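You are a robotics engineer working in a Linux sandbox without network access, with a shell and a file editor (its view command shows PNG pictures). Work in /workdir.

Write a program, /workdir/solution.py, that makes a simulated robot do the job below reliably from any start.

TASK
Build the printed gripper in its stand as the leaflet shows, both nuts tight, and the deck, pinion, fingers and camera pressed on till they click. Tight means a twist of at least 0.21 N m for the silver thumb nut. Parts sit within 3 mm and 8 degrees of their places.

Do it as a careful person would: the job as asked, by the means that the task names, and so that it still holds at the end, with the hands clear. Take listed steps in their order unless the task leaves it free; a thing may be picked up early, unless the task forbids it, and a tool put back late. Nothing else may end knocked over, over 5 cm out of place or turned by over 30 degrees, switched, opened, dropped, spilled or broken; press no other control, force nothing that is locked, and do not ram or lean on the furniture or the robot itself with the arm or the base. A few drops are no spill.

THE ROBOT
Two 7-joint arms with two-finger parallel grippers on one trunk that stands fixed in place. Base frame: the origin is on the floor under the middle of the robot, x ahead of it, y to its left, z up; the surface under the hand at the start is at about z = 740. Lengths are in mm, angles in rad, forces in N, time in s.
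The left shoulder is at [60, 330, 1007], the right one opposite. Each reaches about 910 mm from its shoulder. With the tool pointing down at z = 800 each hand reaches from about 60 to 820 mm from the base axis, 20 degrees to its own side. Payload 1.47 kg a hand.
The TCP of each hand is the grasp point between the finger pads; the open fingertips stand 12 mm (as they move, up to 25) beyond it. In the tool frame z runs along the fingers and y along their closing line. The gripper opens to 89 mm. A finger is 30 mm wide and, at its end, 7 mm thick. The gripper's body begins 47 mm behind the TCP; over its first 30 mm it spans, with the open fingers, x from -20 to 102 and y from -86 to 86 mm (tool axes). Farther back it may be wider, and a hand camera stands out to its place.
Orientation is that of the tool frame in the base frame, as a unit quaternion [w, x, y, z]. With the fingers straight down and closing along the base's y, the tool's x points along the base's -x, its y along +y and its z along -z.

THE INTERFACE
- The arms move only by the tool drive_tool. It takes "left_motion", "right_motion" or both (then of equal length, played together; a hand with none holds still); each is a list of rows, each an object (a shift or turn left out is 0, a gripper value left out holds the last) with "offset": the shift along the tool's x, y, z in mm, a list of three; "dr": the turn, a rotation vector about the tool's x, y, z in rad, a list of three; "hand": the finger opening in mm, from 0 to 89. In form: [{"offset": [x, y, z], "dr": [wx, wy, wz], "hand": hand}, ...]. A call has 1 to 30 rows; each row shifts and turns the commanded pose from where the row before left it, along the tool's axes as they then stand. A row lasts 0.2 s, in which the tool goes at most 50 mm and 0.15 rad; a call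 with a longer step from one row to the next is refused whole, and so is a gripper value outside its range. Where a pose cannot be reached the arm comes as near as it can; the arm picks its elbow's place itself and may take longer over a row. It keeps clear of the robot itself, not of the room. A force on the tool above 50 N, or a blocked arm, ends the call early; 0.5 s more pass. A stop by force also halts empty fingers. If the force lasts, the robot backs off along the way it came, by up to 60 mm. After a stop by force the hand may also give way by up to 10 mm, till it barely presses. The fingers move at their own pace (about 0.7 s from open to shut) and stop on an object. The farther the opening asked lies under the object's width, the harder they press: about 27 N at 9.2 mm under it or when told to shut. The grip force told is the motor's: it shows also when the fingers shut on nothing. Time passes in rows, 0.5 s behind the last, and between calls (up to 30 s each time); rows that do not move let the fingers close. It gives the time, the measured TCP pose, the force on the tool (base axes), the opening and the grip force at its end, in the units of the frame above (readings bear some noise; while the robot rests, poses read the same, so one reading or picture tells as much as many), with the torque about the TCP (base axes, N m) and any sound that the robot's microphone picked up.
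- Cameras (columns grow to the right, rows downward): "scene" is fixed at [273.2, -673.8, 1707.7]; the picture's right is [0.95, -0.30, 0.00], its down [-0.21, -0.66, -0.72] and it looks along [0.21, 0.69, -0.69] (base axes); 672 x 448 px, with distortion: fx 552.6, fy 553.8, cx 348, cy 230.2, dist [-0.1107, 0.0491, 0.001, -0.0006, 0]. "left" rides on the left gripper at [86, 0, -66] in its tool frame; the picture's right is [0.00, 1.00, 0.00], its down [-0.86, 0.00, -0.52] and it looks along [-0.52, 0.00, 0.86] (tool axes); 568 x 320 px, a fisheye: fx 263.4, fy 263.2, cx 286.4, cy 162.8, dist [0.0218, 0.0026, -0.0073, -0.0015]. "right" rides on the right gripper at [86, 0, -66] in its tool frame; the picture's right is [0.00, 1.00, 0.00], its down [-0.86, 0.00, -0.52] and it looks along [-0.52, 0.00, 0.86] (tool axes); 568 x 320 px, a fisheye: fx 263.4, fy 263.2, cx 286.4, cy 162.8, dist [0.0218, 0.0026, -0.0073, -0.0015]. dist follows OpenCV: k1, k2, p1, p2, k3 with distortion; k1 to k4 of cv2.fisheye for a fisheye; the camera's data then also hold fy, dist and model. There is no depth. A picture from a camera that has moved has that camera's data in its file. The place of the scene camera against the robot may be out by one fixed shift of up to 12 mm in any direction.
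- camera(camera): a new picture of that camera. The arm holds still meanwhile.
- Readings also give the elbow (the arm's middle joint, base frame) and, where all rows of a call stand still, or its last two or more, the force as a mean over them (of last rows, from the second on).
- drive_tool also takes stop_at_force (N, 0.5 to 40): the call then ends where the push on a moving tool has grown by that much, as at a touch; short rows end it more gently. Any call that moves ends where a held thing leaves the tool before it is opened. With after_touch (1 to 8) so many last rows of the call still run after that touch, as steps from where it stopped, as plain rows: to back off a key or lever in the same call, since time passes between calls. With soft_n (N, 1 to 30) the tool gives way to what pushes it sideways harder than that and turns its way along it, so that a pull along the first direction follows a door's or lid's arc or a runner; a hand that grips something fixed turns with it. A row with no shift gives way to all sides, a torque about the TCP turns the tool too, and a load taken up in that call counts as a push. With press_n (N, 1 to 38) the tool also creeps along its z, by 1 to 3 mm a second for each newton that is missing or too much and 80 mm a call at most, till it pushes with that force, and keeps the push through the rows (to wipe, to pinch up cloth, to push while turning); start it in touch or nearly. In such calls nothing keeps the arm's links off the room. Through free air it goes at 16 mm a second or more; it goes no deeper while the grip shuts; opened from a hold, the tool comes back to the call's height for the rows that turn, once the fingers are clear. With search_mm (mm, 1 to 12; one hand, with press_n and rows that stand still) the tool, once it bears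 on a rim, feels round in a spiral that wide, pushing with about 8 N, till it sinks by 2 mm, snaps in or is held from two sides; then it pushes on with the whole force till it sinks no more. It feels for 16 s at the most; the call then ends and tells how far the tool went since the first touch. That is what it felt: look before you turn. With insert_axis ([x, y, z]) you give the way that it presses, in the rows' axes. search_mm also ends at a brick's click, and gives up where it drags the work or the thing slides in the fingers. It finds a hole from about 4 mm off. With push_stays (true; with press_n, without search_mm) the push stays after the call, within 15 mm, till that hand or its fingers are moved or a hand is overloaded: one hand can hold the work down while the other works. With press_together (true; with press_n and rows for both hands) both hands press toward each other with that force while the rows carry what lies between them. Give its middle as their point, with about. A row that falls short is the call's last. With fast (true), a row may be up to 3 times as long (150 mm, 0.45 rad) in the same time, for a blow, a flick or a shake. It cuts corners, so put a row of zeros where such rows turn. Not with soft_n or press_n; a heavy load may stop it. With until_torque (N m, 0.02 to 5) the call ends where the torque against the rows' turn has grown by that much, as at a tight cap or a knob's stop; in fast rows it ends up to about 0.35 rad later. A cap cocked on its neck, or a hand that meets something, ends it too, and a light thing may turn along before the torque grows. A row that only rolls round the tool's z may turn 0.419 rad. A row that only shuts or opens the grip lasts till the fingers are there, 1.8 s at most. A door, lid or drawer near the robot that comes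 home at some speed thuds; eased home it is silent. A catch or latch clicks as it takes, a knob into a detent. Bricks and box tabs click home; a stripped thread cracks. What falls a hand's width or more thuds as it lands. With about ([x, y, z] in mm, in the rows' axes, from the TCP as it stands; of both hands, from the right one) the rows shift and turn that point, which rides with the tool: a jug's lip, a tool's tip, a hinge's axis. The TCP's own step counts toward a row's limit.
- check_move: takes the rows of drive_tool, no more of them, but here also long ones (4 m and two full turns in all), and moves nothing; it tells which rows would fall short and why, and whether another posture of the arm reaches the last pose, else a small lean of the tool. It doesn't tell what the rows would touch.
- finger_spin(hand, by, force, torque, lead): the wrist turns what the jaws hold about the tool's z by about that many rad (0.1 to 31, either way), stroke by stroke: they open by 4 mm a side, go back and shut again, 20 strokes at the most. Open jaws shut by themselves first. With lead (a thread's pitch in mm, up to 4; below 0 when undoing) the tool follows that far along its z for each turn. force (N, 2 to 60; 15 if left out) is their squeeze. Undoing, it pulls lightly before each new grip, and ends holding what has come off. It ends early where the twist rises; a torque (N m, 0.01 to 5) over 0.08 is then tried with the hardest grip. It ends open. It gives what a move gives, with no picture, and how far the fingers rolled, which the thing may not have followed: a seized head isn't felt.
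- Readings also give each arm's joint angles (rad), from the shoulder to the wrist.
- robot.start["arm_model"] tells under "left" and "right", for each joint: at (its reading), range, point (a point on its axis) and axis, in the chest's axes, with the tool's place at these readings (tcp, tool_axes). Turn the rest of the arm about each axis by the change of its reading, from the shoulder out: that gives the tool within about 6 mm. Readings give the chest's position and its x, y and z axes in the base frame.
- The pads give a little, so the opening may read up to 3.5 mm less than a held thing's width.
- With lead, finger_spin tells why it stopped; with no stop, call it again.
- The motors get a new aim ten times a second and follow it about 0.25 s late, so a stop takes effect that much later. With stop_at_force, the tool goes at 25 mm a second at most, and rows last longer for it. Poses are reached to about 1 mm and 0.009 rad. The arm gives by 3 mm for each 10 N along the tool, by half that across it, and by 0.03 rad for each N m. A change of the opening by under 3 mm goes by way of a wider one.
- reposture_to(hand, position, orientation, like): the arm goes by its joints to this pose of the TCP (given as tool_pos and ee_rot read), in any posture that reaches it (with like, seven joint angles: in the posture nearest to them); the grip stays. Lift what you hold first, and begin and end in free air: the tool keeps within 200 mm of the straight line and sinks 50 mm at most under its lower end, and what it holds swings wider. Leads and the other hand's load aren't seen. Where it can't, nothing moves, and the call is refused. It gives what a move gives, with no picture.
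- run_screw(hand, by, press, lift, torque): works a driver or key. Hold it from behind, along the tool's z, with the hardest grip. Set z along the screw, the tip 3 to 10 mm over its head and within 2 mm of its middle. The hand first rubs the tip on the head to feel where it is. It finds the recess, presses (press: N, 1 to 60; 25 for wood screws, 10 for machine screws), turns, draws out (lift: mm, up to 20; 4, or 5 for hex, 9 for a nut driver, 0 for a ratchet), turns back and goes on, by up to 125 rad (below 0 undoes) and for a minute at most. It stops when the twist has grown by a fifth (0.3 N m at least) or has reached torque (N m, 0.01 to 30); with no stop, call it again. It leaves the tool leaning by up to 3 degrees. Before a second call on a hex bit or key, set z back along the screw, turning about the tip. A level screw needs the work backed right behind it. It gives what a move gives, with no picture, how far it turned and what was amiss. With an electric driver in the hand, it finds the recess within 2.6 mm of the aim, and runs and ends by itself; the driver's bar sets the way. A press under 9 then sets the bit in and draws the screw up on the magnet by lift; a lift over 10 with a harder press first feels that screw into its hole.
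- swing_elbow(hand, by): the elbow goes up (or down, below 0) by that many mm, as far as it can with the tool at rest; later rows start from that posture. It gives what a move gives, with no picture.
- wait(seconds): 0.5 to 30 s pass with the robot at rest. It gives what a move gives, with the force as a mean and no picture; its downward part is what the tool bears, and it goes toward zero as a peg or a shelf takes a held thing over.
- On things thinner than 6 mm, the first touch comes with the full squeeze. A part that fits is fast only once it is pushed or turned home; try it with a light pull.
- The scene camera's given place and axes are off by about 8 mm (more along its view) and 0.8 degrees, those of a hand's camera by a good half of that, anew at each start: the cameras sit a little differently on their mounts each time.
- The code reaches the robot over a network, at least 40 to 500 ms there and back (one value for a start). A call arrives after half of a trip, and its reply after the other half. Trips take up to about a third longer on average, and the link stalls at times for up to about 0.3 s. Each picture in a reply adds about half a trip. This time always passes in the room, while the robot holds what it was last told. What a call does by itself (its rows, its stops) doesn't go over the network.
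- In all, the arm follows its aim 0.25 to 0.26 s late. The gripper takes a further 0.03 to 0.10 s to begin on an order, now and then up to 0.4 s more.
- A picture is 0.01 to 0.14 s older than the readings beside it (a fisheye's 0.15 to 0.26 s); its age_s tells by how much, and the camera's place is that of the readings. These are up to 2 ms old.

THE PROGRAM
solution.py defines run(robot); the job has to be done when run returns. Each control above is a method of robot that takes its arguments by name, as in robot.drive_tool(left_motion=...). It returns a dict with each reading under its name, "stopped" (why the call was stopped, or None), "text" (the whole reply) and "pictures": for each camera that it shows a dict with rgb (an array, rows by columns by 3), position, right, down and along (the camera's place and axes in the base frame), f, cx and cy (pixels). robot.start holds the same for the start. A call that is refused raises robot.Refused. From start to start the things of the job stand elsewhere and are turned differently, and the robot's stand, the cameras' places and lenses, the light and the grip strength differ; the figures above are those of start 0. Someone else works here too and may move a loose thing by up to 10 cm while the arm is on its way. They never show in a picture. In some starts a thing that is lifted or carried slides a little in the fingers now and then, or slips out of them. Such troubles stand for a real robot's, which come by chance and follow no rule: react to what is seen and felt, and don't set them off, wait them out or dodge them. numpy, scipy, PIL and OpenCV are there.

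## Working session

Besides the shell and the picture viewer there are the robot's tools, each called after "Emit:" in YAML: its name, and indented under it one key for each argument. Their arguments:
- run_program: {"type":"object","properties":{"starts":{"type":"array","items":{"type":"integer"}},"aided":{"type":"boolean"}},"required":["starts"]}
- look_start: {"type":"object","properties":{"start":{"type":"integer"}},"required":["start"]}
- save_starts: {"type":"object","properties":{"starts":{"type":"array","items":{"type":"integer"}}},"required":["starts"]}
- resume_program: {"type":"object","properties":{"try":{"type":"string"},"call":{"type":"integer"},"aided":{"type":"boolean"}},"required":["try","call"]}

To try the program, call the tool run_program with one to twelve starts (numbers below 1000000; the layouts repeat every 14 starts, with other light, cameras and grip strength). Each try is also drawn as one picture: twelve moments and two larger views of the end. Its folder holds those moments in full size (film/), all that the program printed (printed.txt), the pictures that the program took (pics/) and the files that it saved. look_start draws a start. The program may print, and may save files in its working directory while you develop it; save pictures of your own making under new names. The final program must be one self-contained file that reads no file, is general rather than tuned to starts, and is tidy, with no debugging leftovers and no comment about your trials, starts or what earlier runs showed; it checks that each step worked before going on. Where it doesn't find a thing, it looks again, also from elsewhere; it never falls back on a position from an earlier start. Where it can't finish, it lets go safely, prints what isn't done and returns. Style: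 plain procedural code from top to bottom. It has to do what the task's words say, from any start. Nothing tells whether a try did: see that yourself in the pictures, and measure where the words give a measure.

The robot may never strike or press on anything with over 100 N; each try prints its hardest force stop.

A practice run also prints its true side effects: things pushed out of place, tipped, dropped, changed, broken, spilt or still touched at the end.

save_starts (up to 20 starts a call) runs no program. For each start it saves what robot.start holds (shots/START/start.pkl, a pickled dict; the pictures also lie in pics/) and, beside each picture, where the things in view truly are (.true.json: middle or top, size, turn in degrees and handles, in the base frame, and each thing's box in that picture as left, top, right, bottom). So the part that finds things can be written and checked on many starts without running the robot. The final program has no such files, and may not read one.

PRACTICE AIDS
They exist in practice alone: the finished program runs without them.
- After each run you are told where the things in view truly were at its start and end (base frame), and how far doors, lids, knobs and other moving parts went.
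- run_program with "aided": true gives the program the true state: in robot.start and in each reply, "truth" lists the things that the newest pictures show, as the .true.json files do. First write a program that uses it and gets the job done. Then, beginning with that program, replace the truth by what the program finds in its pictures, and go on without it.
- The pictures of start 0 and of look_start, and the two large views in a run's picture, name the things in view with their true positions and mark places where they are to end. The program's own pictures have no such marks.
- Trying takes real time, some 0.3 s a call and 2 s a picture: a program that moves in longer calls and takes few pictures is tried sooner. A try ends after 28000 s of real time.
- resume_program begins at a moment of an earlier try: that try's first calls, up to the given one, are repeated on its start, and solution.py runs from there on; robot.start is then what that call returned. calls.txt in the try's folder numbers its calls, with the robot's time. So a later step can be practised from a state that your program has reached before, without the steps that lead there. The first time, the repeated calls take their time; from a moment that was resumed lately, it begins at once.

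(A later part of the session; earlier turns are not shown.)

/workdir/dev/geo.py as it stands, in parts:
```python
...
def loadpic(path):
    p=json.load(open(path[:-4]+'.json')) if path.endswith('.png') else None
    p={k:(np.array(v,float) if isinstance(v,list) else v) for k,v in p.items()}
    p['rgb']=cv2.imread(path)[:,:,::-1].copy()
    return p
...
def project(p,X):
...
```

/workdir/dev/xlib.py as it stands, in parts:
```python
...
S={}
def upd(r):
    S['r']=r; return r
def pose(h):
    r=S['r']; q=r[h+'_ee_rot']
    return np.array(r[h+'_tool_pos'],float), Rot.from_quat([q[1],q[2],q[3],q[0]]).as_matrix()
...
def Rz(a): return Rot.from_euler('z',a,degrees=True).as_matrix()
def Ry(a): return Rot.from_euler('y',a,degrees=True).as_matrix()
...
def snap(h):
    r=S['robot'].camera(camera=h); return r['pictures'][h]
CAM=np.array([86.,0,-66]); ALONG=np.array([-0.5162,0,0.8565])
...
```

```bash
cd /workdir; ls runs/002_start0 runs/002_start0/pics | head -60; head -30 runs/002_start0/printed.txt | cut -c1-300; head -5 runs/002_start0/calls.txt | cut -c1-300
cat > dev/sheet.py <<'E'
import sys,cv2,numpy as np
def sheet(ims,cols,out='/workdir/tmp/a.png',scale=1.0):
    ims=[cv2.resize(i,None,fx=scale,fy=scale,interpolation=cv2.INTER_CUBIC if scale>1 else cv2.INTER_AREA) if scale!=1 else i for i in ims]
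    H=max(i.shape[0] for i in ims);W=max(i.shape[1] for i in ims);rows=(len(ims)+cols-1)//cols
    s=np.zeros((rows*H,cols*W,3),np.uint8)
    for k,i in enumerate(ims): s[(k//cols)*H:(k//cols)*H+i.shape[0],(k%cols)*W:(k%cols)*W+i.shape[1]]=i
    cv2.imwrite(out,s)
if __name__=='__main__':
    cols=int(sys.argv[1]);scale=float(sys.argv[2]);ims=[]
    for f in sys.argv[3:]:
        i=cv2.imread(f); cv2.putText(i,f.split('/')[-1][:-4],(3,12),0,0.45,(0,255,255),1); ims.append(i)
    sheet(ims,cols,scale=scale)
E
python3 dev/sheet.py 1 2.5 $(ls runs/002_start0/pics/*left.png | sed -n 2p)
```

```text
runs/002_start0:
calls.txt
film
film.png
pics
printed.txt
solution.py

runs/002_start0/pics:
000_left.json
000_left.png
000_right.json
000_right.png
000_scene.json
000_scene.png
003_left.json
003_left.png
004_left.json
004_left.png
007_left.json
007_left.png
009_left.json
009_left.png
011_left.json
011_left.png
013_left.json
013_left.png
015_left.json
015_left.png
018_left.json
018_left.png
020_left.json
020_left.png
022_left.json
022_left.png
024_left.json
024_left.png
027_left.json
027_left.png
029_left.json
029_left.png
031_left.json
031_left.png
033_left.json
033_left.png
035_left.json
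035_left.png
038_left.json
038_left.png
right t 2.0 at [ 399.5 -331.3 1049.2] err [-0.5 -1.3 -0.8] [0.23 0.   0.11] F [-0.7, 0.5, -0.1] w 88.8 q [ 0.31 -0.5  -0.25  2.26 -0.12  1.37 -3.03]
time_s: 2.0
left_tool_pos: [414.9, 336.3, 1074.5]
left_ee_rot: [0.0, -0.001, 1.0, 0.0]
left_force: [0.1, 0.2, 0.7]
left_moment: [0.0, 0.01, -0.03]
left_grip_width: 88.9
left_finger_force: 0.1
left_joint angles: [-1.042, -0.634, 0.738, 2.119, 0.41, 1.525, 2.714]
left_elbow: [20.3, 189.3, 1267.9]
right_tool_pos: [399.5, -331.3, 1049.2]
right_ee_rot: [0.0, -0.001, 1.0, 0.002]
right_force: [-0.7, 0.5, -0.1]
right_moment: [0.0, -0.02, 0.03]
right_grip_width: 88.8
right_finger_force: 0.1
right_joint angles: [0.314, -0.496, -0.253, 2.257, -0.119, 1.368, -3.03]
right_elbow: [-24.9, -376.6, 1289.6]
right joints allow a turn about the tool's z of: [6.283, -1.222]
chest position: [0.1, -0.1, 1007.1]
chest axes: [[1.0, 0.0, 0.0], [0.0, 1.0, 0.0], [0.0, 0.0, 1.0]] dict_keys(['stopped', 'text', 'time_s', 'left_tool_pos', 'left_ee_rot', 'left_force', 'left_moment', 'left_grip_width', 'left_finger_force', 'left_joint angles', 'left_elbow', 'right_tool_pos', 'right_ee_rot', 'right_force', 'right_mome
left t 4.2 at [ 684.   139.2 1016.3] err [ 0.  -0.   0.7] [-0.17  0.16 -0.04] F [0.4, 0.2, -0.8] w 88.9 q [-1.7  -0.84  1.68  1.72  0.9   0.84  3.05]
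taken dict_keys(['stopped', 'text', 'taken', 'truth', 'pictures'])
left t 6.9 at [861.8 294.1 998. ] err [ 0.9 -1.2  1.2] [-0.12 -0.2  -0.15] F [-0.1, -0.5, -0.1] w 88.9 q [-2.64 -1.11  2.01  0.84  1.04  1.03  2.97]
left t 8.3 at [866.5 240.4 997.1] err [-1.3 14.8  0.3] [0.5  0.05 0.15] F [0.6, 0.1, -0.3] w 88.9 q [-2.63 -1.34  1.48  0.65  1.53  1.25  3.07]
left t 10.0 at [865.4 238.6 995.4] err [-9.1 80.7 -1.4] [ 0.28 -0.29 -0.28] F [-0.1, 0.0, 0.4] w 88.9 q [-2.6  -1.34  1.48  0.7   1.54  1.24  3.05]
left t 10.9 at [865.2 233.1 995.6] err [-16.1 143.8  -1.2] [ 0.36 -0.31 -0.13] F [0.5, 0.2, -0.3] w 88.9 q [-2.6  -1.34  1.48  0.69  1.53  1.24  3.06]
left t 11.8 at [864.4 227.6 995.3] err [-23.6 206.   -1.5] [ 0.25 -0.43 -0.17] F [0.1, -0.4, 0.0] w 88.9 q [-2.59 -1.34  1.48  0.69  1.53  1.24  3.07]
left t 12.8 at [862.2 218.2 992. ] err [ 11.6 200.3  71.4] [ 0.18 -0.8  -0.67] F [-0.1, 0.1, -0.7] w 88.9 q [-2.55 -1.35  1.48  0.74  1.54  1.22  3.05]
left t 13.7 at [860.7 210.  986.1] err [ 16.8 124.4  65.5] [ 0.18 -0.8  -0.67] F [-0.1, -0.4, -0.1] w 88.9 q [-2.52 -1.36  1.48  0.76  1.53  1.22  3.06]
1 2.0 s drive_tool
2 4.2 s drive_tool
3 4.2 s camera
4 4.3 s camera
5 6.9 s drive_tool
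```

View /workdir/tmp/a.png

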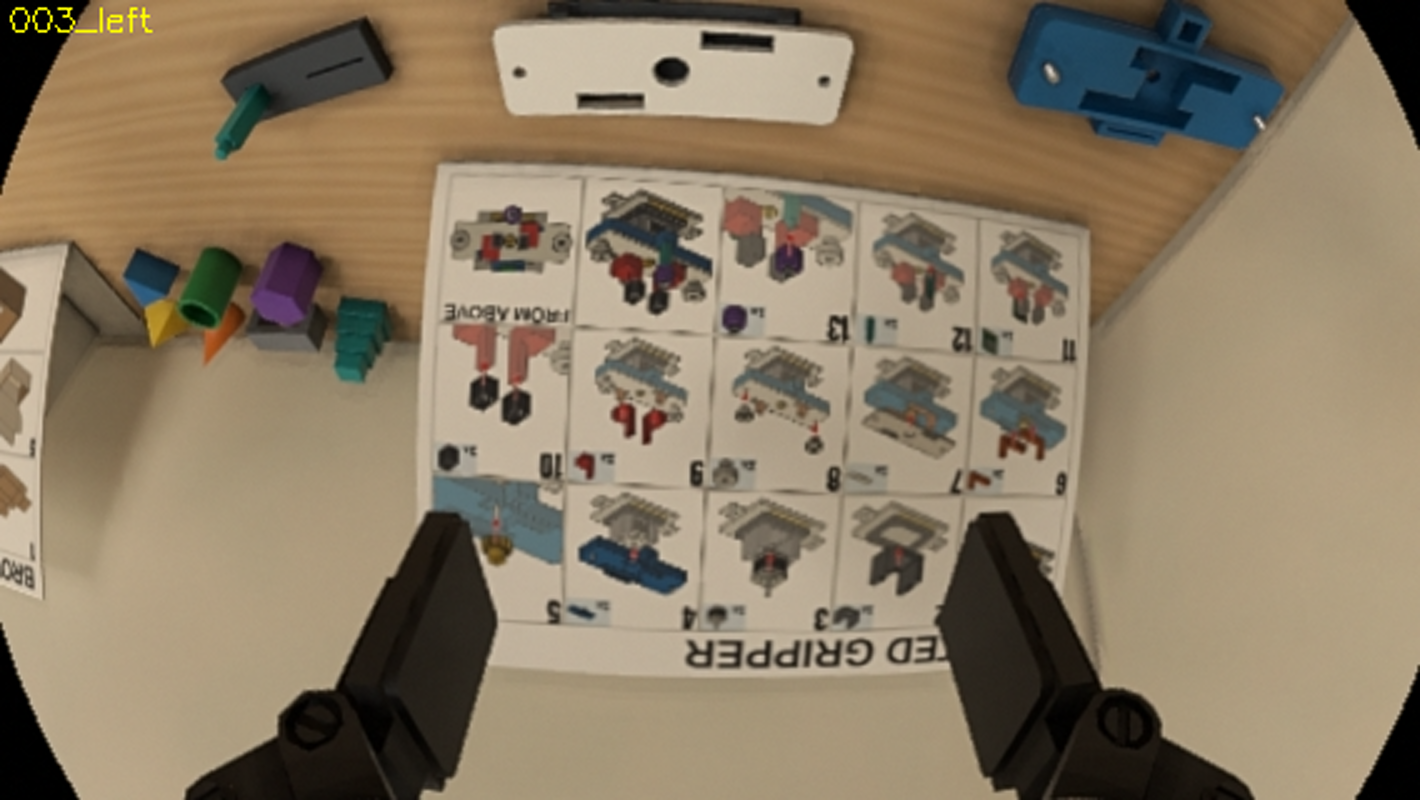

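```bash
cd /workdir; python3 - <<'E'
import cv2,glob,sys
sys.path.insert(0,'dev')
from sheet import sheet
fs=sorted(glob.glob('runs/002_start0/pics/*left.png'))[3:]
print([f[-12:-9] for f in fs])
ims=[cv2.imread(fs[k])[::-1,::-1][60:320,130:440] for k in (0,1,7,8,9,10,11,12,13)]
sheet(ims,3,scale=2)
E
```

```text
['007', '009', '011', '013', '015', '018', '020', '022', '024', '027', '029', '031', '033', '035', '038']
```

View /workdir/tmp/a.png

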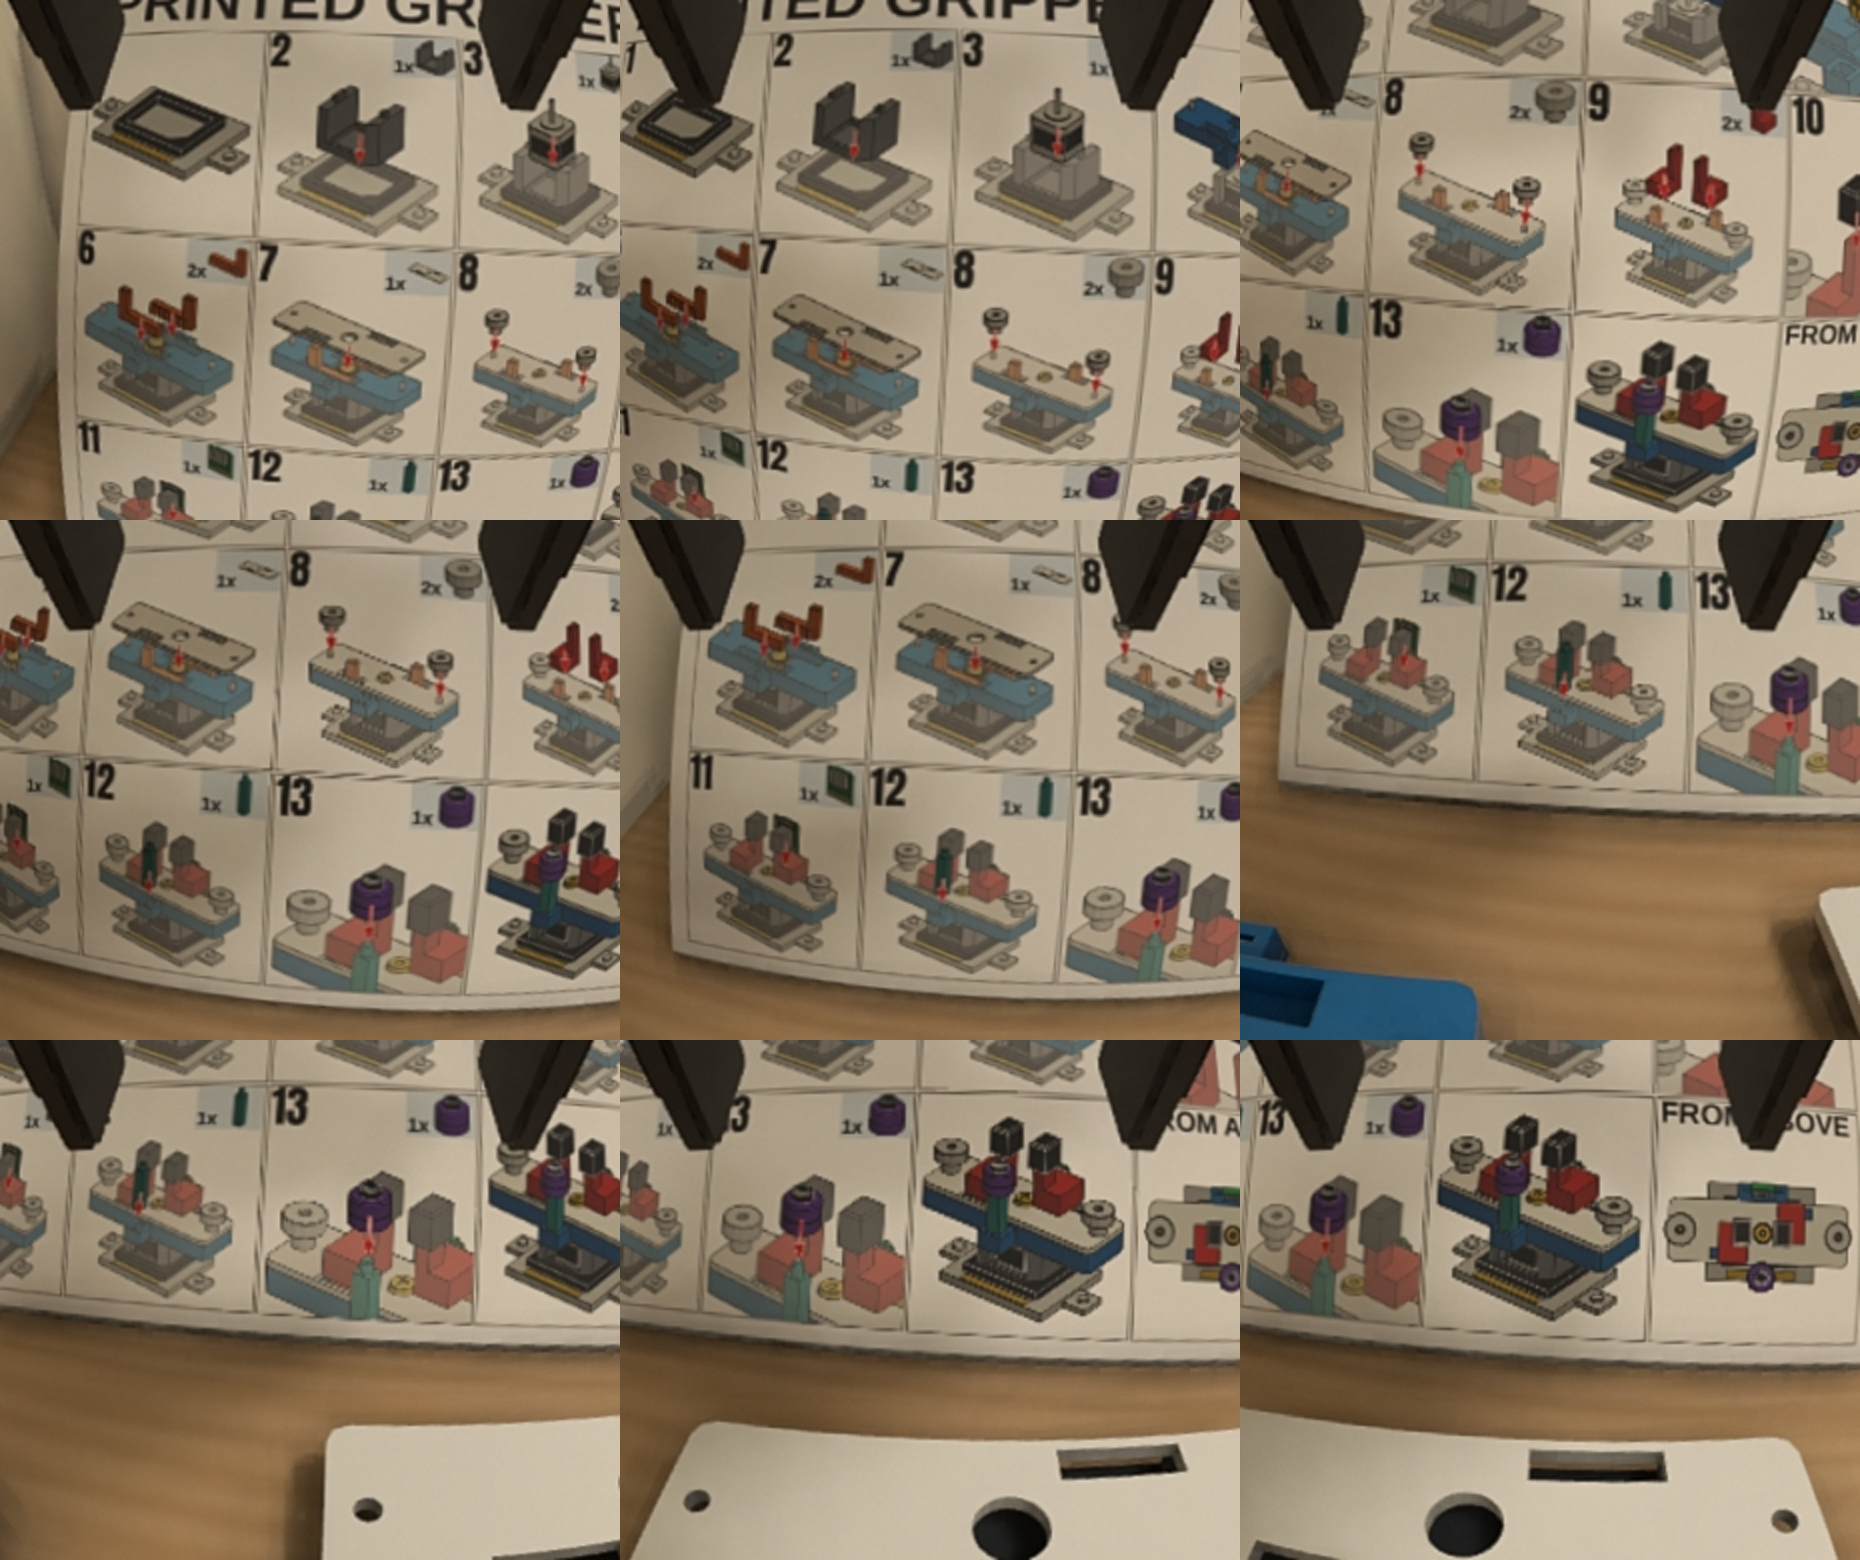

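```bash
cd /workdir; python3 - <<'E'
import json,numpy as np
sizes={}
for i in range(14):
    T={}
    for c in ['left','right','scene']:
        for t in json.load(open(f'/workdir/shots/{i}/pics/000_{c}.true.json'))['things']:
            T[(t['name'],tuple(t['centre']))]=t; sizes.setdefault(t['name'],set()).add(tuple(t['size']))
    out=[]
    for k,t in sorted(T.items()):
        c=np.array(t['centre'][:2]); dl=np.linalg.norm(c-[60,330]); dr=np.linalg.norm(c-[60,-330])
        if min(dl,dr)>700: 
            s=[60,330] if dl<dr else [60,-330]
            out.append(f"{t['name'].split()[-1]} L{dl:.0f} R{dr:.0f} yaw-rel {(t['yaw']-np.degrees(np.arctan2(c[1]-s[1],c[0]-s[0]))+180)%360-180:.0f}")
    print(i,len(T),'; '.join(out))
print(sizes)
E
```

```text
0 16 mast L831 R741 yaw-rel -96; cover L726 R831 yaw-rel -72
1 16 cover L719 R823 yaw-rel -79
2 16 cover L714 R829 yaw-rel -75; finger L876 R810 yaw-rel 153
3 16 mast L829 R734 yaw-rel -129; cover L760 R837 yaw-rel -72; camera L904 R709 yaw-rel -33
4 16 cover L735 R808 yaw-rel -74; board L813 R770 yaw-rel -19
5 16 mast L870 R763 yaw-rel -96; cover L763 R849 yaw-rel -78; tip L754 R715 yaw-rel 31; nut L721 R759 yaw-rel -155
6 16 cover L752 R843 yaw-rel -72; rack L707 R762 yaw-rel 88
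7 16 mast L855 R719 yaw-rel -83; cover L763 R836 yaw-rel -69
8 16 cover L733 R906 yaw-rel -82; board L722 R784 yaw-rel 61
9 16 mast L829 R727 yaw-rel -93; cover L716 R888 yaw-rel -84; finger L907 R729 yaw-rel 5
10 16 cover L702 R869 yaw-rel -63; finger L763 R812 yaw-rel -149; nut L831 R797 yaw-rel -45
11 16 mast L906 R798 yaw-rel -120; cover L774 R856 yaw-rel -89; finger L830 R717 yaw-rel 43; nut L726 R745 yaw-rel -173; deck L721 R954 yaw-rel 86
12 16 pinion L724 R919 yaw-rel -99
13 16 mast L716 R745 yaw-rel -94; cover L807 R862 yaw-rel -61; board L788 R724 yaw-rel -148; deck L758 R1052 yaw-rel -106; camera L879 R760 yaw-rel -90
{'motor case': {(56.0, 44.0, 48.0)}, 'stepper motor': {(35.0, 35.0, 60.0)}, 'deck cover': {(168.0, 54.0, 5.0)}, 'camera mast': {(12.0, 12.0, 59.0)}, 'driver board': {(36.0, 13.0, 40.0)}, 'toothed rack': {(54.0, 13.0, 38.0)}, 'rubber tip': {(17.0, 23.0, 25.0)}, 'slide deck': {(168.0, 91.0, 30.0)}, 'pinion': {(28.0, 28.0, 21.0)}, 'wrist camera': {(26.0, 26.0, 26.0)}, 'gripper finger': {(26.0, 35.0, 58.0)}, 'silver thumb nut': {(28.0, 27.0, 23.0)}}
```

```bash
cd /workdir/dev; cat > arm.py <<'E'
import numpy as np
from scipy.spatial.transform import Rotation as Rot
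def rotm(a,t):
    K=np.array([[0,-a[2],a[1]],[a[2],0,-a[0]],[-a[1],a[0],0]]); return np.eye(3)+np.sin(t)*K+(1-np.cos(t))*K@K
def fk(m,q,chest=np.array([0,0,1007.])):
    R=np.eye(3);t=np.zeros(3);P=[];A=[]
    for i in range(7):
        a=np.array(m['axis'][i]);a/=np.linalg.norm(a);p=np.array(m['point'][i])
        P.append(R@p+t+chest);A.append(R@a)
        Ri=rotm(a,q[i]-m['at'][i]); t=R@(p-Ri@p)+t; R=R@Ri
    return R@np.array(m['tcp'])+t+chest,R@np.array(m['tool_axes']).T,np.array(P),np.array(A)
def ik(m,p,R,q0,it=100):
    q=np.array(q0,float);lo,hi=np.array(m['range']).T
    for _ in range(it):
        x,Rx,P,A=fk(m,q)
        e=np.r_[p-x,300*Rot.from_matrix(R@Rx.T).as_rotvec()]
        if np.linalg.norm(e)<0.05: break
        J=np.r_[np.cross(A,x-P).T,300*A.T]
        dq=J.T@np.linalg.solve(J@J.T+100*np.eye(6),e)
        q=np.clip(q+dq*min(1,0.3/np.abs(dq).max()),lo,hi)
    return q,np.linalg.norm(e)
E
python3 - <<'E'
import pickle
from arm import *
s=pickle.load(open('../shots/0/start.pkl','rb'))
np.set_printoptions(precision=2,suppress=True)
for h in ['left','right']:
    m=s['arm_model'][h]
    x,R,P,A=fk(m,np.zeros(7)); print(x,R,P,A,sep='\n')
m=s['arm_model']['left']
DOWN=np.diag([-1.,1,-1])
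for z in (765,800,850,900):
  o=[]
  for tilt in (0,5,10,15,20,25,30,40):
    R=Rot.from_euler('y',-tilt,degrees=True).as_matrix()@Rot.from_euler('z',-180,degrees=True).as_matrix()@DOWN
    q=np.array(m['at']);q[6]-=3
    for x in range(600,1100,4):
        q,e=ik(m,np.array([x,330,z]),R,q)
        if e>0.5: break
    o.append(x-4-60)
  print(z,o,q)
E
```

```text
[ -40.92  329.99 1889.32]
[[-1. -0.  0.]
 [ 0. -1. -0.]
 [ 0. -0.  1.]]
[[  60.    330.   1007.  ]
 [  60.    330.   1007.  ]
 [  60.    330.01 1300.06]
 [ 112.47  330.04 1299.97]
 [  35.    330.04 1642.51]
 [  35.    330.04 1642.51]
 [ -40.93  329.99 1739.52]]
[[ 0.  0. -1.]
 [-0.  1.  0.]
 [-0. -0. -1.]
 [-0.  1. -0.]
 [-0. -0. -1.]
 [ 0.  1.  0.]
 [-0.  0. -1.]]
[ -41.07 -329.96 1889.28]
[[-1. -0. -0.]
 [ 0. -1. -0.]
 [-0. -0.  1.]]
[[  60.   -330.   1007.  ]
 [  60.   -330.   1007.  ]
 [  60.01 -330.05 1300.01]
 [ 112.51 -330.02 1300.01]
 [  35.01 -329.97 1642.47]
 [  35.01 -329.97 1642.47]
 [ -41.05 -329.95 1739.48]]
[[ 0.  0.  1.]
 [ 0.  1.  0.]
 [ 0.  0.  1.]
 [ 0.  1.  0.]
 [-0. -0.  1.]
 [ 0.  1. -0.]
 [-0. -0.  1.]]
765 [724, 744, 764, 784, 800, 816, 832, 856] [ 0.    1.53 -0.    0.43  0.    0.47 -0.  ]
800 [724, 744, 764, 784, 804, 820, 836, 860] [ 0.    1.5  -0.01  0.4   0.01  0.54 -0.  ]
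850 [716, 740, 760, 780, 800, 820, 836, 864] [ 0.    1.4  -0.01  0.44  0.01  0.6  -0.  ]
900 [708, 732, 752, 776, 796, 816, 832, 864] [ 0.    1.31 -0.    0.46  0.    0.67 -0.  ]
```

```bash
cd /workdir/dev; cat > ortho.py <<'E'
from geo import *
def ortho(p,x0,x1,y0,y1,z=740,res=1.0):
    # picture rows: +x up ; columns: +y left
    X,Y=np.meshgrid(np.arange(x1,x0,-res),np.arange(y1,y0,-res),indexing='ij')
    P=np.stack([X,Y,np.full_like(X,z)],-1); uv=project(p,P).astype(np.float32)
    o=cv2.remap(p['rgb'],uv[...,0],uv[...,1],cv2.INTER_LINEAR)
    o[((P-p['position'])@p['along'])<0]=0
    return o
E
python3 - <<'E'
from ortho import *
from sheet import sheet
ims=[]
for i in range(14):
    p=loadpic(f'../shots/{i}/pics/000_scene.png')
    o=ortho(p,200.,1100.,-500.,700.,res=2.5)[:,:,::-1].copy()
    for x in range(200,1101,200): cv2.line(o,(0,int((1100-x)/2.5)),(8,int((1100-x)/2.5)),(0,0,255))
    for y in range(-400,701,200): cv2.line(o,(int((700-y)/2.5),0),(int((700-y)/2.5),8),(0,0,255))
    cv2.circle(o,(int((700-330)/2.5),int((1100-60)/2.5)),int(715/2.5),(0,0,255),1)
    cv2.circle(o,(int((700+330)/2.5),int((1100-60)/2.5)),int(715/2.5),(255,0,0),1)
    cv2.putText(o,str(i),(10,30),0,0.8,(0,255,255),2)
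    ims.append(o)
sheet(ims,4)
E
```

```text
(no output)
```

View /workdir/tmp/a.png

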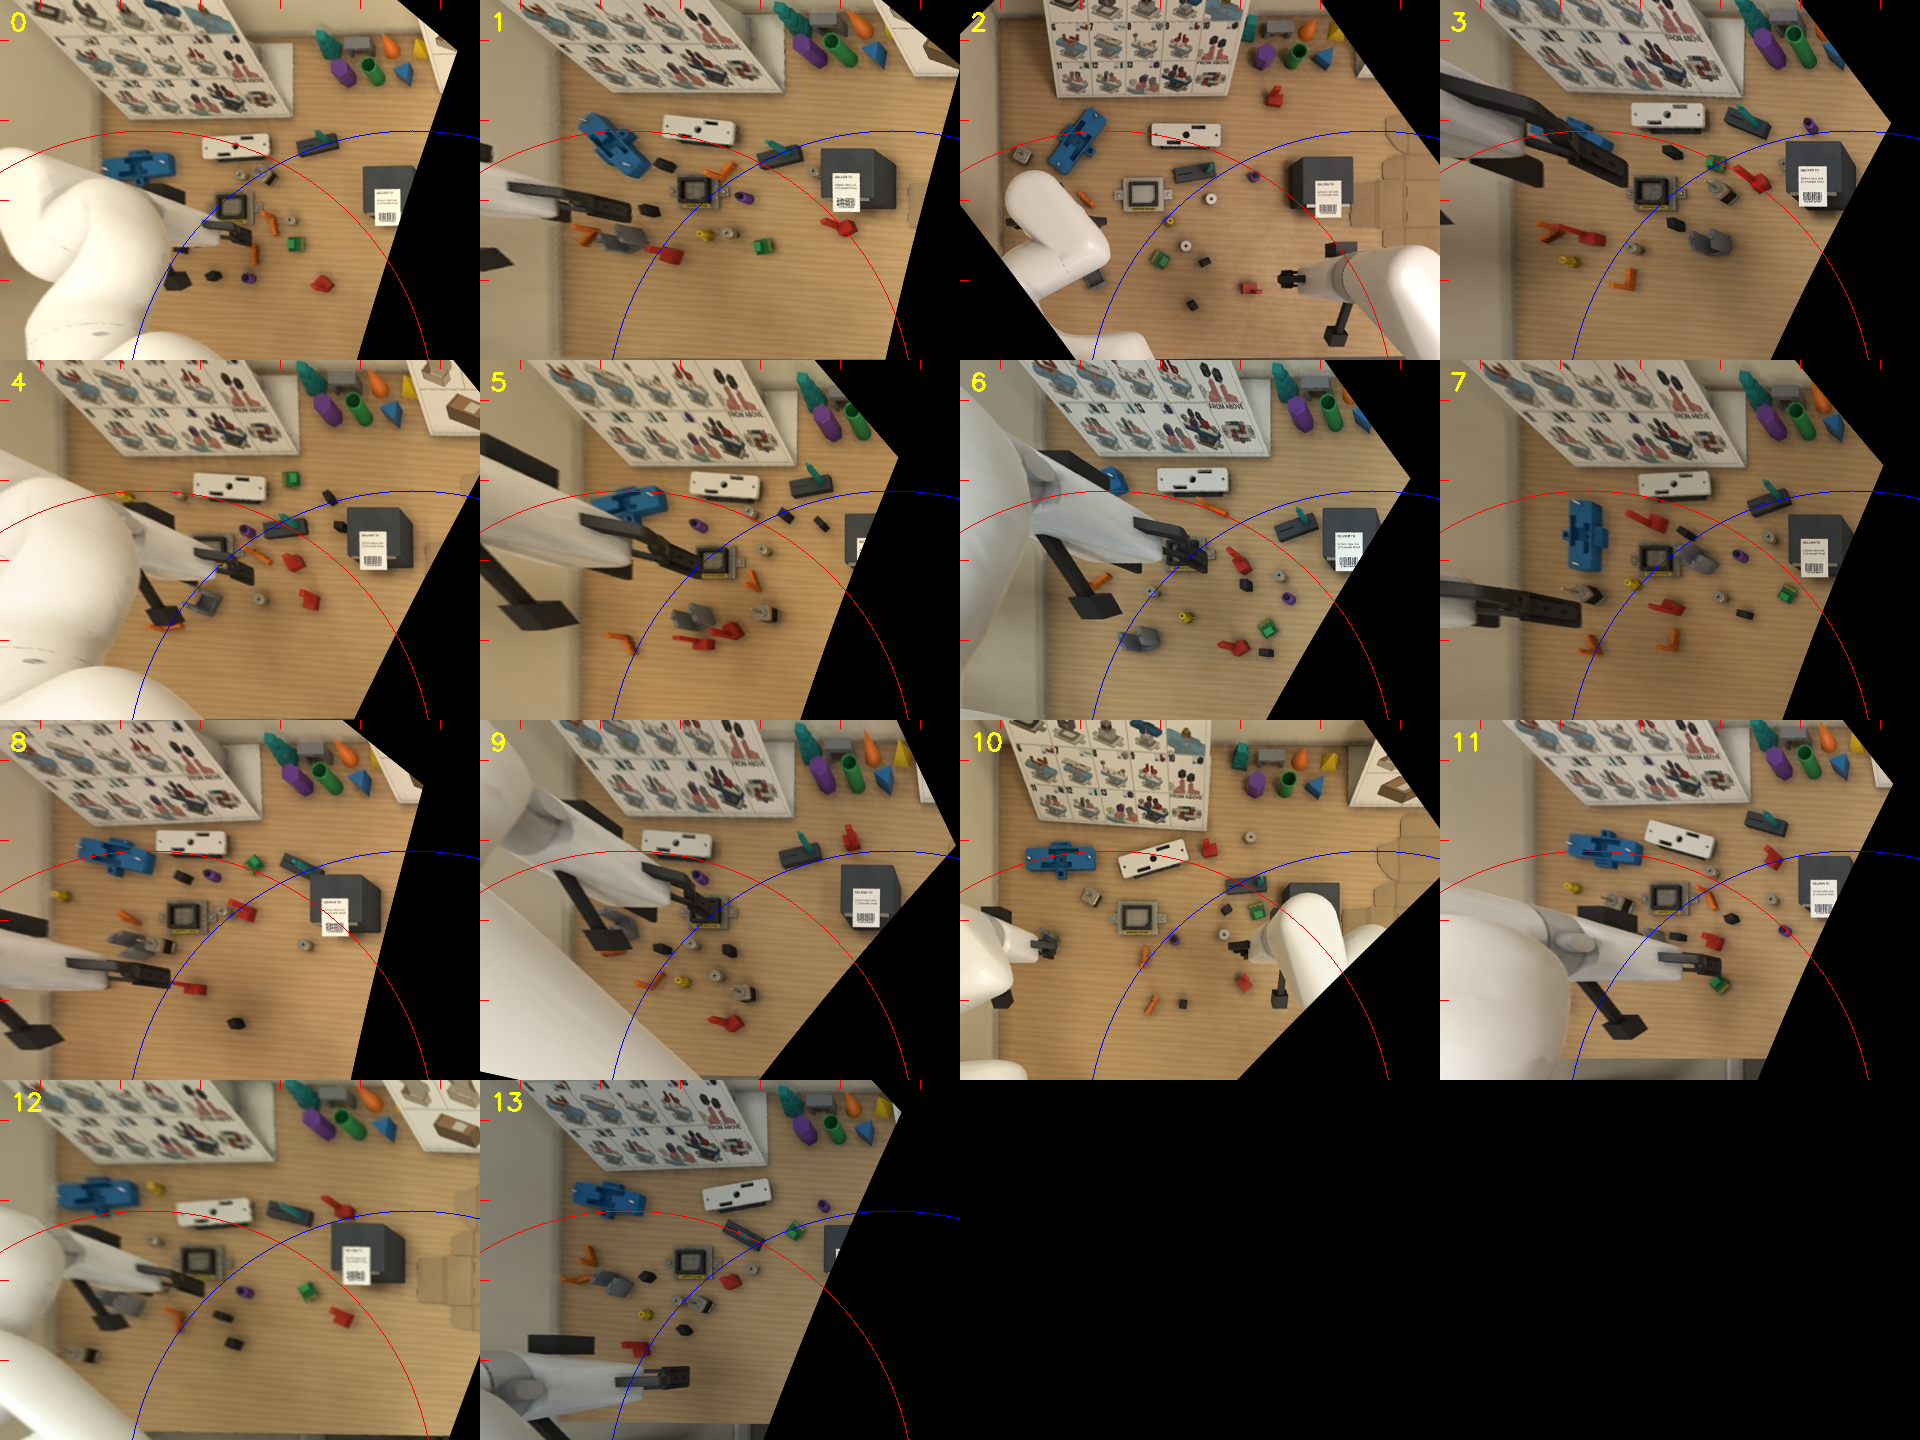

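```bash
cd /workdir; cat >> dev/xlib.py <<'E'
SH={'left':np.array([60,330.]),'right':np.array([60,-330.])}
def wrap(a): return (a+180)%360-180
def azim(h,p): return np.degrees(np.arctan2(p[1]-SH[h][1],p[0]-SH[h][0]))
def yaw_of(h,p,R):
    # twist of the tool about the vertical, unwrapped to the wrist's range
    q=Rot.from_matrix(R@DOWN.T).as_quat(); psi=np.degrees(2*np.arctan2(q[2],q[3]))
    az=azim(h,p); return wrap(psi-az-180)+az+180
def path_rows(h,p0,R0,p1,R1,step=45,turn=0.14,grip=None):
    y0,y1=yaw_of(h,p0,R0),yaw_of(h,p1,R1)
    l0=Rot.from_matrix(R0@(Rz(y0)@DOWN).T).as_rotvec(); l1=Rot.from_matrix(R1@(Rz(y1)@DOWN).T).as_rotvec()
    n=int(max(1,np.ceil(np.linalg.norm(p1-p0)/step),np.ceil((np.radians(abs(y1-y0))+np.linalg.norm(l1-l0))/turn)))
    rows=[];R=R0
    for i in range(1,n+1):
        t=i/n; Rn=Rot.from_rotvec(l0+(l1-l0)*t).as_matrix()@Rz(y0+(y1-y0)*t)@DOWN
        row={'offset':[float(v) for v in R.T@(p1-p0)/n],'dr':[float(v) for v in Rot.from_matrix(R.T@Rn).as_rotvec()]}
        if grip is not None: row['hand']=grip
        rows.append(row);R=Rn
    return rows
def via(h,pts,grip=None,quiet=False,**kw):
    p0,R0=pose(h);rows=[]
    for p,R in pts:
        p=np.array(p,float);rows+=path_rows(h,p0,R0,p,R,grip=grip);p0,R0=p,R
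    for i in range(0,len(rows),30):
        r=upd(S['robot'].drive_tool(**{h+'_motion':rows[i:i+30]},**kw))
        if r['stopped']: print('STOP',r['stopped']); break
    p1,R1=pose(h)
    if not quiet or np.linalg.norm(p1-p0)>4: print(h,'t',r['time_s'],'at',p1,'err',np.round(p1-p0,1),np.round(np.degrees(Rot.from_matrix(R1@R0.T).as_rotvec()),2),'q',np.round(r[h+'_joint angles'],2))
    return r
def quat(R):
    q=Rot.from_matrix(R).as_quat(); return [float(q[3]),float(q[0]),float(q[1]),float(q[2])]
def canon(h,p,R):
    az=np.radians(azim(h,p)); s=-1 if h=='left' else 1
    phi=np.radians(yaw_of(h,p,R)-180)-az
    return ik(S['robot'].start['arm_model'][h],np.array(p,float),R,[s*az,0.5,0,1.5,0,1.1,-s*phi])
def repost(h,p,R):
    q,e=canon(h,p,R)
    r=upd(S['robot'].reposture_to(hand=h,position=[float(v) for v in p],orientation=quat(R),like=[float(v) for v in q]))
    print('repost',h,r['time_s'],pose(h)[0],np.round(q,2),np.round(r[h+'_joint angles'],2),r['stopped'])
LOG=[]
def shot(h,tag,cam=None):
    p=snap(cam or h); d=dict(p); d['tag']=tag; d['hand']=cam or h
    d['poses']={k:pose(k) for k in ('left','right')}; d['w']={k:S['r'][k+'_grip_width'] for k in ('left','right')}; d['q']=S['r'][h+'_joint angles']
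    LOG.append(d); return p
def dump(name='log.pkl'):
    pickle.dump(LOG,open(name,'wb'))
def truth():
    return S['robot'].start['truth']
E
cat > dev/e2.py <<'E'
def run(robot):
    S['robot']=robot; upd(robot.start)
    T=truth(); print(type(T), str(T)[:600])
    repost('right',[400,-400,1000],Rz(180)@DOWN)
    repost('left',[450,300,1000],Rz(180)@DOWN)
    h='left'
    for k in range(3):
        r=upd(robot.drive_tool(left_motion=[{'offset':[0,0,0]}])); print(r['left_tool_pos'],r['left_ee_rot'])
    for k in range(6):
        r=upd(robot.drive_tool(left_motion=[{'offset':[0.3,0,0]}])); print(r['left_tool_pos'],r['left_ee_rot'])
    items=[('stand',(615,235,748),0,10),('case',(400,363,764),-155,24),('rack',(593,382,759),-137,19),('motor',(700,533,770),150,30),('deck',(734,398,755),-38,15),('cover',(747,134,756),-91,3),
     ('mast',(662,83,773),-81,30),('camera',(645,-34,753),-174,13),('pinion',(538,176,751),17,10),('nut',(475,138,751),88,12),('board',(444,200,746),-33,7),('tip',(436,90,752),-156,13),('finger',(370,-18,769),2,29)]
    for name,c,yaw,hh in items:
        c=np.array(c,float);views=[]
        for k in range(4):
            for pitch in (0,-30,31):
                if pitch==31 and k%2: continue
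                R=Rz(yaw+90*k+(20 if pitch==-30 else 0))@Ry(pitch)@DOWN
                d={0:112+hh*1.2,-30:115+hh*0.6,31:128+hh}[pitch]+(20 if name in('deck','cover') else 0)
                while True:
                    p=c-d*(R@ALONG)-R@CAM
                    low=min((p+R@np.array(v))[2] for v in [(-15,52,14),(15,52,14)])
                    if low>775 and min((p+R@np.array(v))[2] for v in [(100,0,-47),(-20,0,-47)])>815: break
                    d+=4
                pts=[p+R@np.array(v) for v in [(102,20,-66),(102,-20,-66),(0,86,-50),(0,-86,-50),(-70,0,-150),(60,0,-250),(-60,0,-250),(0,60,-250),(0,-60,-250)]]
                if max(v[1] for v in pts)>585: continue
                if max(v[0]-0.45*(v[2]-740) for v in pts)>835: continue
                q,e=canon(h,p,R)
                if e>0.5 or abs(q[6])>2.9 or q[3]<0.55: continue
                views.append((yaw_of(h,p,R),p,R,f'{name}_{k}_{pitch}'))
        y=yaw_of(h,*pose(h)); views.sort(key=lambda v:v[0])
        if views and abs(views[-1][0]-y)<abs(views[0][0]-y): views=views[::-1]
        for _,p,R,tag in views:
            p0,R0=pose(h)
            via(h,[([p0[0],p0[1],860],R0),([p[0],p[1],860],R),(p,R)],quiet=True)
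            shot(h,tag)
        print(name,len(views),np.round(S['r']['left_joint angles'],2))
    shot(h,'scene','scene')
    dump()
E
cat dev/arm.py dev/xlib.py dev/e2.py > solution.py
```

```text
(no output)
```

Emit:
run_program:
  starts: [2]
  aided: true

```text
start 2: the program ran to its end; ended at 369 s after 216 calls; force stops 0; side effects: none; picture: runs/003_start2/film.png
truly, at the start (base frame, mm): motor case middle [400.0, 363.0, 764.0], turned -155.0 degrees; stepper motor middle [700.0, 533.0, 770.0], turned 150.0 degrees; deck cover middle [747.0, 134.0, 756.0], turned -91.0 degrees; camera mast middle [662.0, 83.0, 773.0], turned -81.0 degrees; driver board middle [444.0, 200.0, 746.0], turned -33.0 degrees; toothed rack middle [551.0, 475.0, 759.0], turned 64.0 degrees; rubber tip middle [436.0, 90.0, 752.0], turned -156.0 degrees; toothed rack middle [593.0, 382.0, 759.0], turned -137.0 degrees; rubber tip middle [330.0, 122.0, 752.0], turned -61.0 degrees; slide deck middle [734.0, 398.0, 755.0], turned -38.0 degrees; pinion middle [538.0, 176.0, 751.0], turned 17.0 degrees; wrist camera middle [645.0, -34.0, 753.0], turned -174.0 degrees; gripper finger middle [370.0, -18.0, 769.0], turned 2.0 degrees; silver thumb nut middle [475.0, 138.0, 751.0], turned 88.0 degrees; gripper finger middle [832.0, -85.0, 769.0], turned 171.0 degrees; silver thumb nut middle [589.0, 75.0, 751.0], turned -130.0 degrees
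truly, at the end (base frame, mm): motor case middle [400.0, 363.0, 764.0], turned -155.0 degrees; stepper motor middle [700.0, 533.0, 770.0], turned 150.0 degrees; deck cover middle [747.0, 134.0, 756.0], turned -91.0 degrees; camera mast middle [662.0, 83.0, 773.0], turned -81.0 degrees; driver board middle [444.0, 200.0, 746.0], turned -33.0 degrees; toothed rack middle [551.0, 475.0, 759.0], turned 64.0 degrees; rubber tip middle [436.0, 90.0, 752.0], turned -156.0 degrees; toothed rack middle [593.0, 382.0, 759.0], turned -137.0 degrees; rubber tip middle [330.0, 122.0, 752.0], turned -61.0 degrees; slide deck middle [734.0, 398.0, 755.0], turned -38.0 degrees; pinion middle [538.0, 176.0, 751.0], turned 17.0 degrees; wrist camera middle [645.0, -34.0, 753.0], turned -174.0 degrees; gripper finger middle [370.0, -18.0, 769.0], turned 2.0 degrees; silver thumb nut middle [475.0, 138.0, 751.0], turned 88.0 degrees; gripper finger middle [832.0, -85.0, 769.0], turned 171.0 degrees; silver thumb nut middle [589.0, 75.0, 751.0], turned -130.0 degrees
now the measured one
left t 265.9 at [482.5 143.2 860.1] err [  6.1 -34.3  62. ] [21.81  5.2   5.59] q [ 2.2  -1.57 -1.35  2.11 -1.32  1.63 -0.28]
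left t 275.6 at [496.3 136.3 789.3] err [ 0.6 -1.  -4. ] [ 0.    0.11 -0.06] q [ 2.31 -1.55 -1.51  2.09 -1.52  1.61 -1.92]
nut 10 [ 2.31 -1.55 -1.51  2.09 -1.52  1.61 -1.92]
STOP stopped in row 5 (left hand): the arm was blocked (upper arm on something outside); the commanded pose is now the measured one
left t 278.5 at [473.2 138.8 861.2] err [ 87.5 -74.7  36.9] [ 2.61 24.01  8.35] q [ 2.22 -1.48 -1.34  2.23 -1.45  1.65 -1.89]
STOP stopped in row 6 (left hand): the arm was blocked (upper arm on something outside); the commanded pose is now the measured one
left t 281.3 at [462.6 142.  857.7] err [  7.9 -74.5  67.7] [  0.87  -4.07 -43.07] q [ 2.22 -1.46 -1.35  2.24 -1.41  1.64 -1.57]
STOP stopped in row 13 (left hand): the arm was blocked (forearm on something outside); the commanded pose is now the measured one
left t 289.4 at [426.8 172.  864. ] err [ -0.7 -38.7  74. ] [  7.48  -1.13 -18.82] q [ 2.13 -1.21 -1.36  2.32 -1.24  1.58  0.43]
STOP stopped in row 3 (left hand): the arm was blocked (forearm on something outside); the commanded pose is now the measured one
left t 291.9 at [426.3 161.  861.2] err [ 15.4 -60.5  65.1] [ 27.    20.15 -15.31] q [ 2.14 -1.21 -1.37  2.34 -1.26  1.54  0.48]
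STOP stopped in row 14 (left hand): the arm was blocked (forearm on something outside); the commanded pose is now the measured one
left t 299.0 at [443.  182.4 861.7] err [ 9.7 -1.1 71.7] [ 0.53  4.07 -8.94] q [ 2.03 -0.92 -1.49  2.27 -0.94  1.27  1.91]
STOP stopped in row 3 (left hand): the arm was blocked (forearm on something outside); the commanded pose is now the measured one
left t 301.4 at [441.7 178.9 863.1] err [-15.8 -79.4  38.8] [ 25.99 -10.29 -28.98] q [ 2.02 -0.86 -1.49  2.28 -0.9   1.21  1.88]
board 8 [ 2.02 -0.86 -1.49  2.28 -0.9   1.21  1.88]
STOP stopped in row 4 (left hand): the arm was blocked; the commanded pose is now the measured one
left t 303.3 at [438.  172.6 860. ] err [36.1 47.3 35.7] [ 29.53   2.84 -76.79] q [ 1.98 -0.84 -1.48  2.34 -0.9   1.13  2.02]
left t 333.2 at [475.7 104.1 797.4] err [ 3.6 -2.   1.3] [-0.08 -0.07 -0.14] q [ 2.44 -1.44 -1.66  1.76 -0.92  1.53 -1.72]
tip 10 [ 2.36 -1.21 -1.63  2.19 -1.31  1.32 -1.36]
left t 351.0 at [376.9 -27.5 859.2] err [-0.2  8.  34.5] [-8.09 -0.61 -4.44] q [ 3.06 -1.17 -1.64  1.66 -1.03  1.84  0.28]
finger 10 [ 2.55 -0.27 -1.88  2.7  -0.32 -0.09  2.87]
```

```bash
cd /workdir; ls runs; ls runs/*start2; head -c 1500 runs/*start2/printed.txt
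```

```text
002_start0
003_start2
calls.txt
film
film.png
log.pkl
pics
printed.txt
solution.py
<class 'list'> [{'name': 'motor case', 'centre': [400.0, 363.0, 764.0], 'size': [56.0, 44.0, 48.0], 'yaw': -155.0, 'tilt': 0, 'foot_top_z': [740.0, 787.0]}, {'name': 'stepper motor', 'centre': [700.0, 533.0, 770.0], 'size': [35.0, 35.0, 60.0], 'yaw': 150.0, 'tilt': 0, 'foot_top_z': [740.0, 800.0]}, {'name': 'deck cover', 'centre': [747.0, 134.0, 756.0], 'size': [168.0, 54.0, 5.0], 'yaw': -91.0, 'tilt': 0, 'foot_top_z': [754.0, 759.0]}, {'name': 'camera mast', 'centre': [662.0, 83.0, 773.0], 'size': [12.0, 12.0, 59.0], 'yaw': -81.0, 'tilt': 0, 'foot_top_z': [744.0, 803.0]}, {'name': 'driver board', 'centre': 
repost right 3.4 [ 399.5 -400.3 1000.2] [-0.2  -0.44  0.    2.37 -0.    1.21 -0.2 ] [-0.19 -0.44 -0.01  2.37 -0.    1.21 -0.2 ] None
repost left 7.2 [ 449.9  299.6 1000.1] [ 0.08 -0.28  0.    2.24  0.    1.19  0.08] [ 0.06 -0.28  0.01  2.24  0.    1.19  0.08] None
[450.1, 300.0, 1000.0] [0.0, 1.0, 0.001, 0.0]
[450.1, 300.0, 1000.0] [0.0, 1.0, 0.001, 0.0]
[450.1, 300.0, 1000.0] [0.0, 1.0, 0.001, 0.0]
[450.1, 300.0, 1000.0] [0.0, 1.0, 0.001, 0.0]
[450.8, 300.6, 999.9] [0.0, 1.0, 0.001, 0.0]
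[450.8, 300.6, 1000.0] [0.0, 1.0, 0.001, 0.0]
[451.4, 299.7, 999.9] [0.0, 1.0, 0.0, 0.0]
[451.4, 299.8, 999.9] [0.0, 1.0, 0.001, 0.0]
[452.4, 300.4, 1000.0] [0.0, 1.0, 0.001, 0.0]
left t 37.1 at [631.8 178.5 822.4] err [-3.  -2.  -2.9] [ 0.35  0.11 -0.35] q [ 0.3   0.9   0.19  1.15 -0.51  1.52 -0.65]
stand 7 [-0.12  0.24  0.36  2.31 -1.22  0.38 -1.47]
left t 68.9 at [420.1 386.4 821. ] e
```

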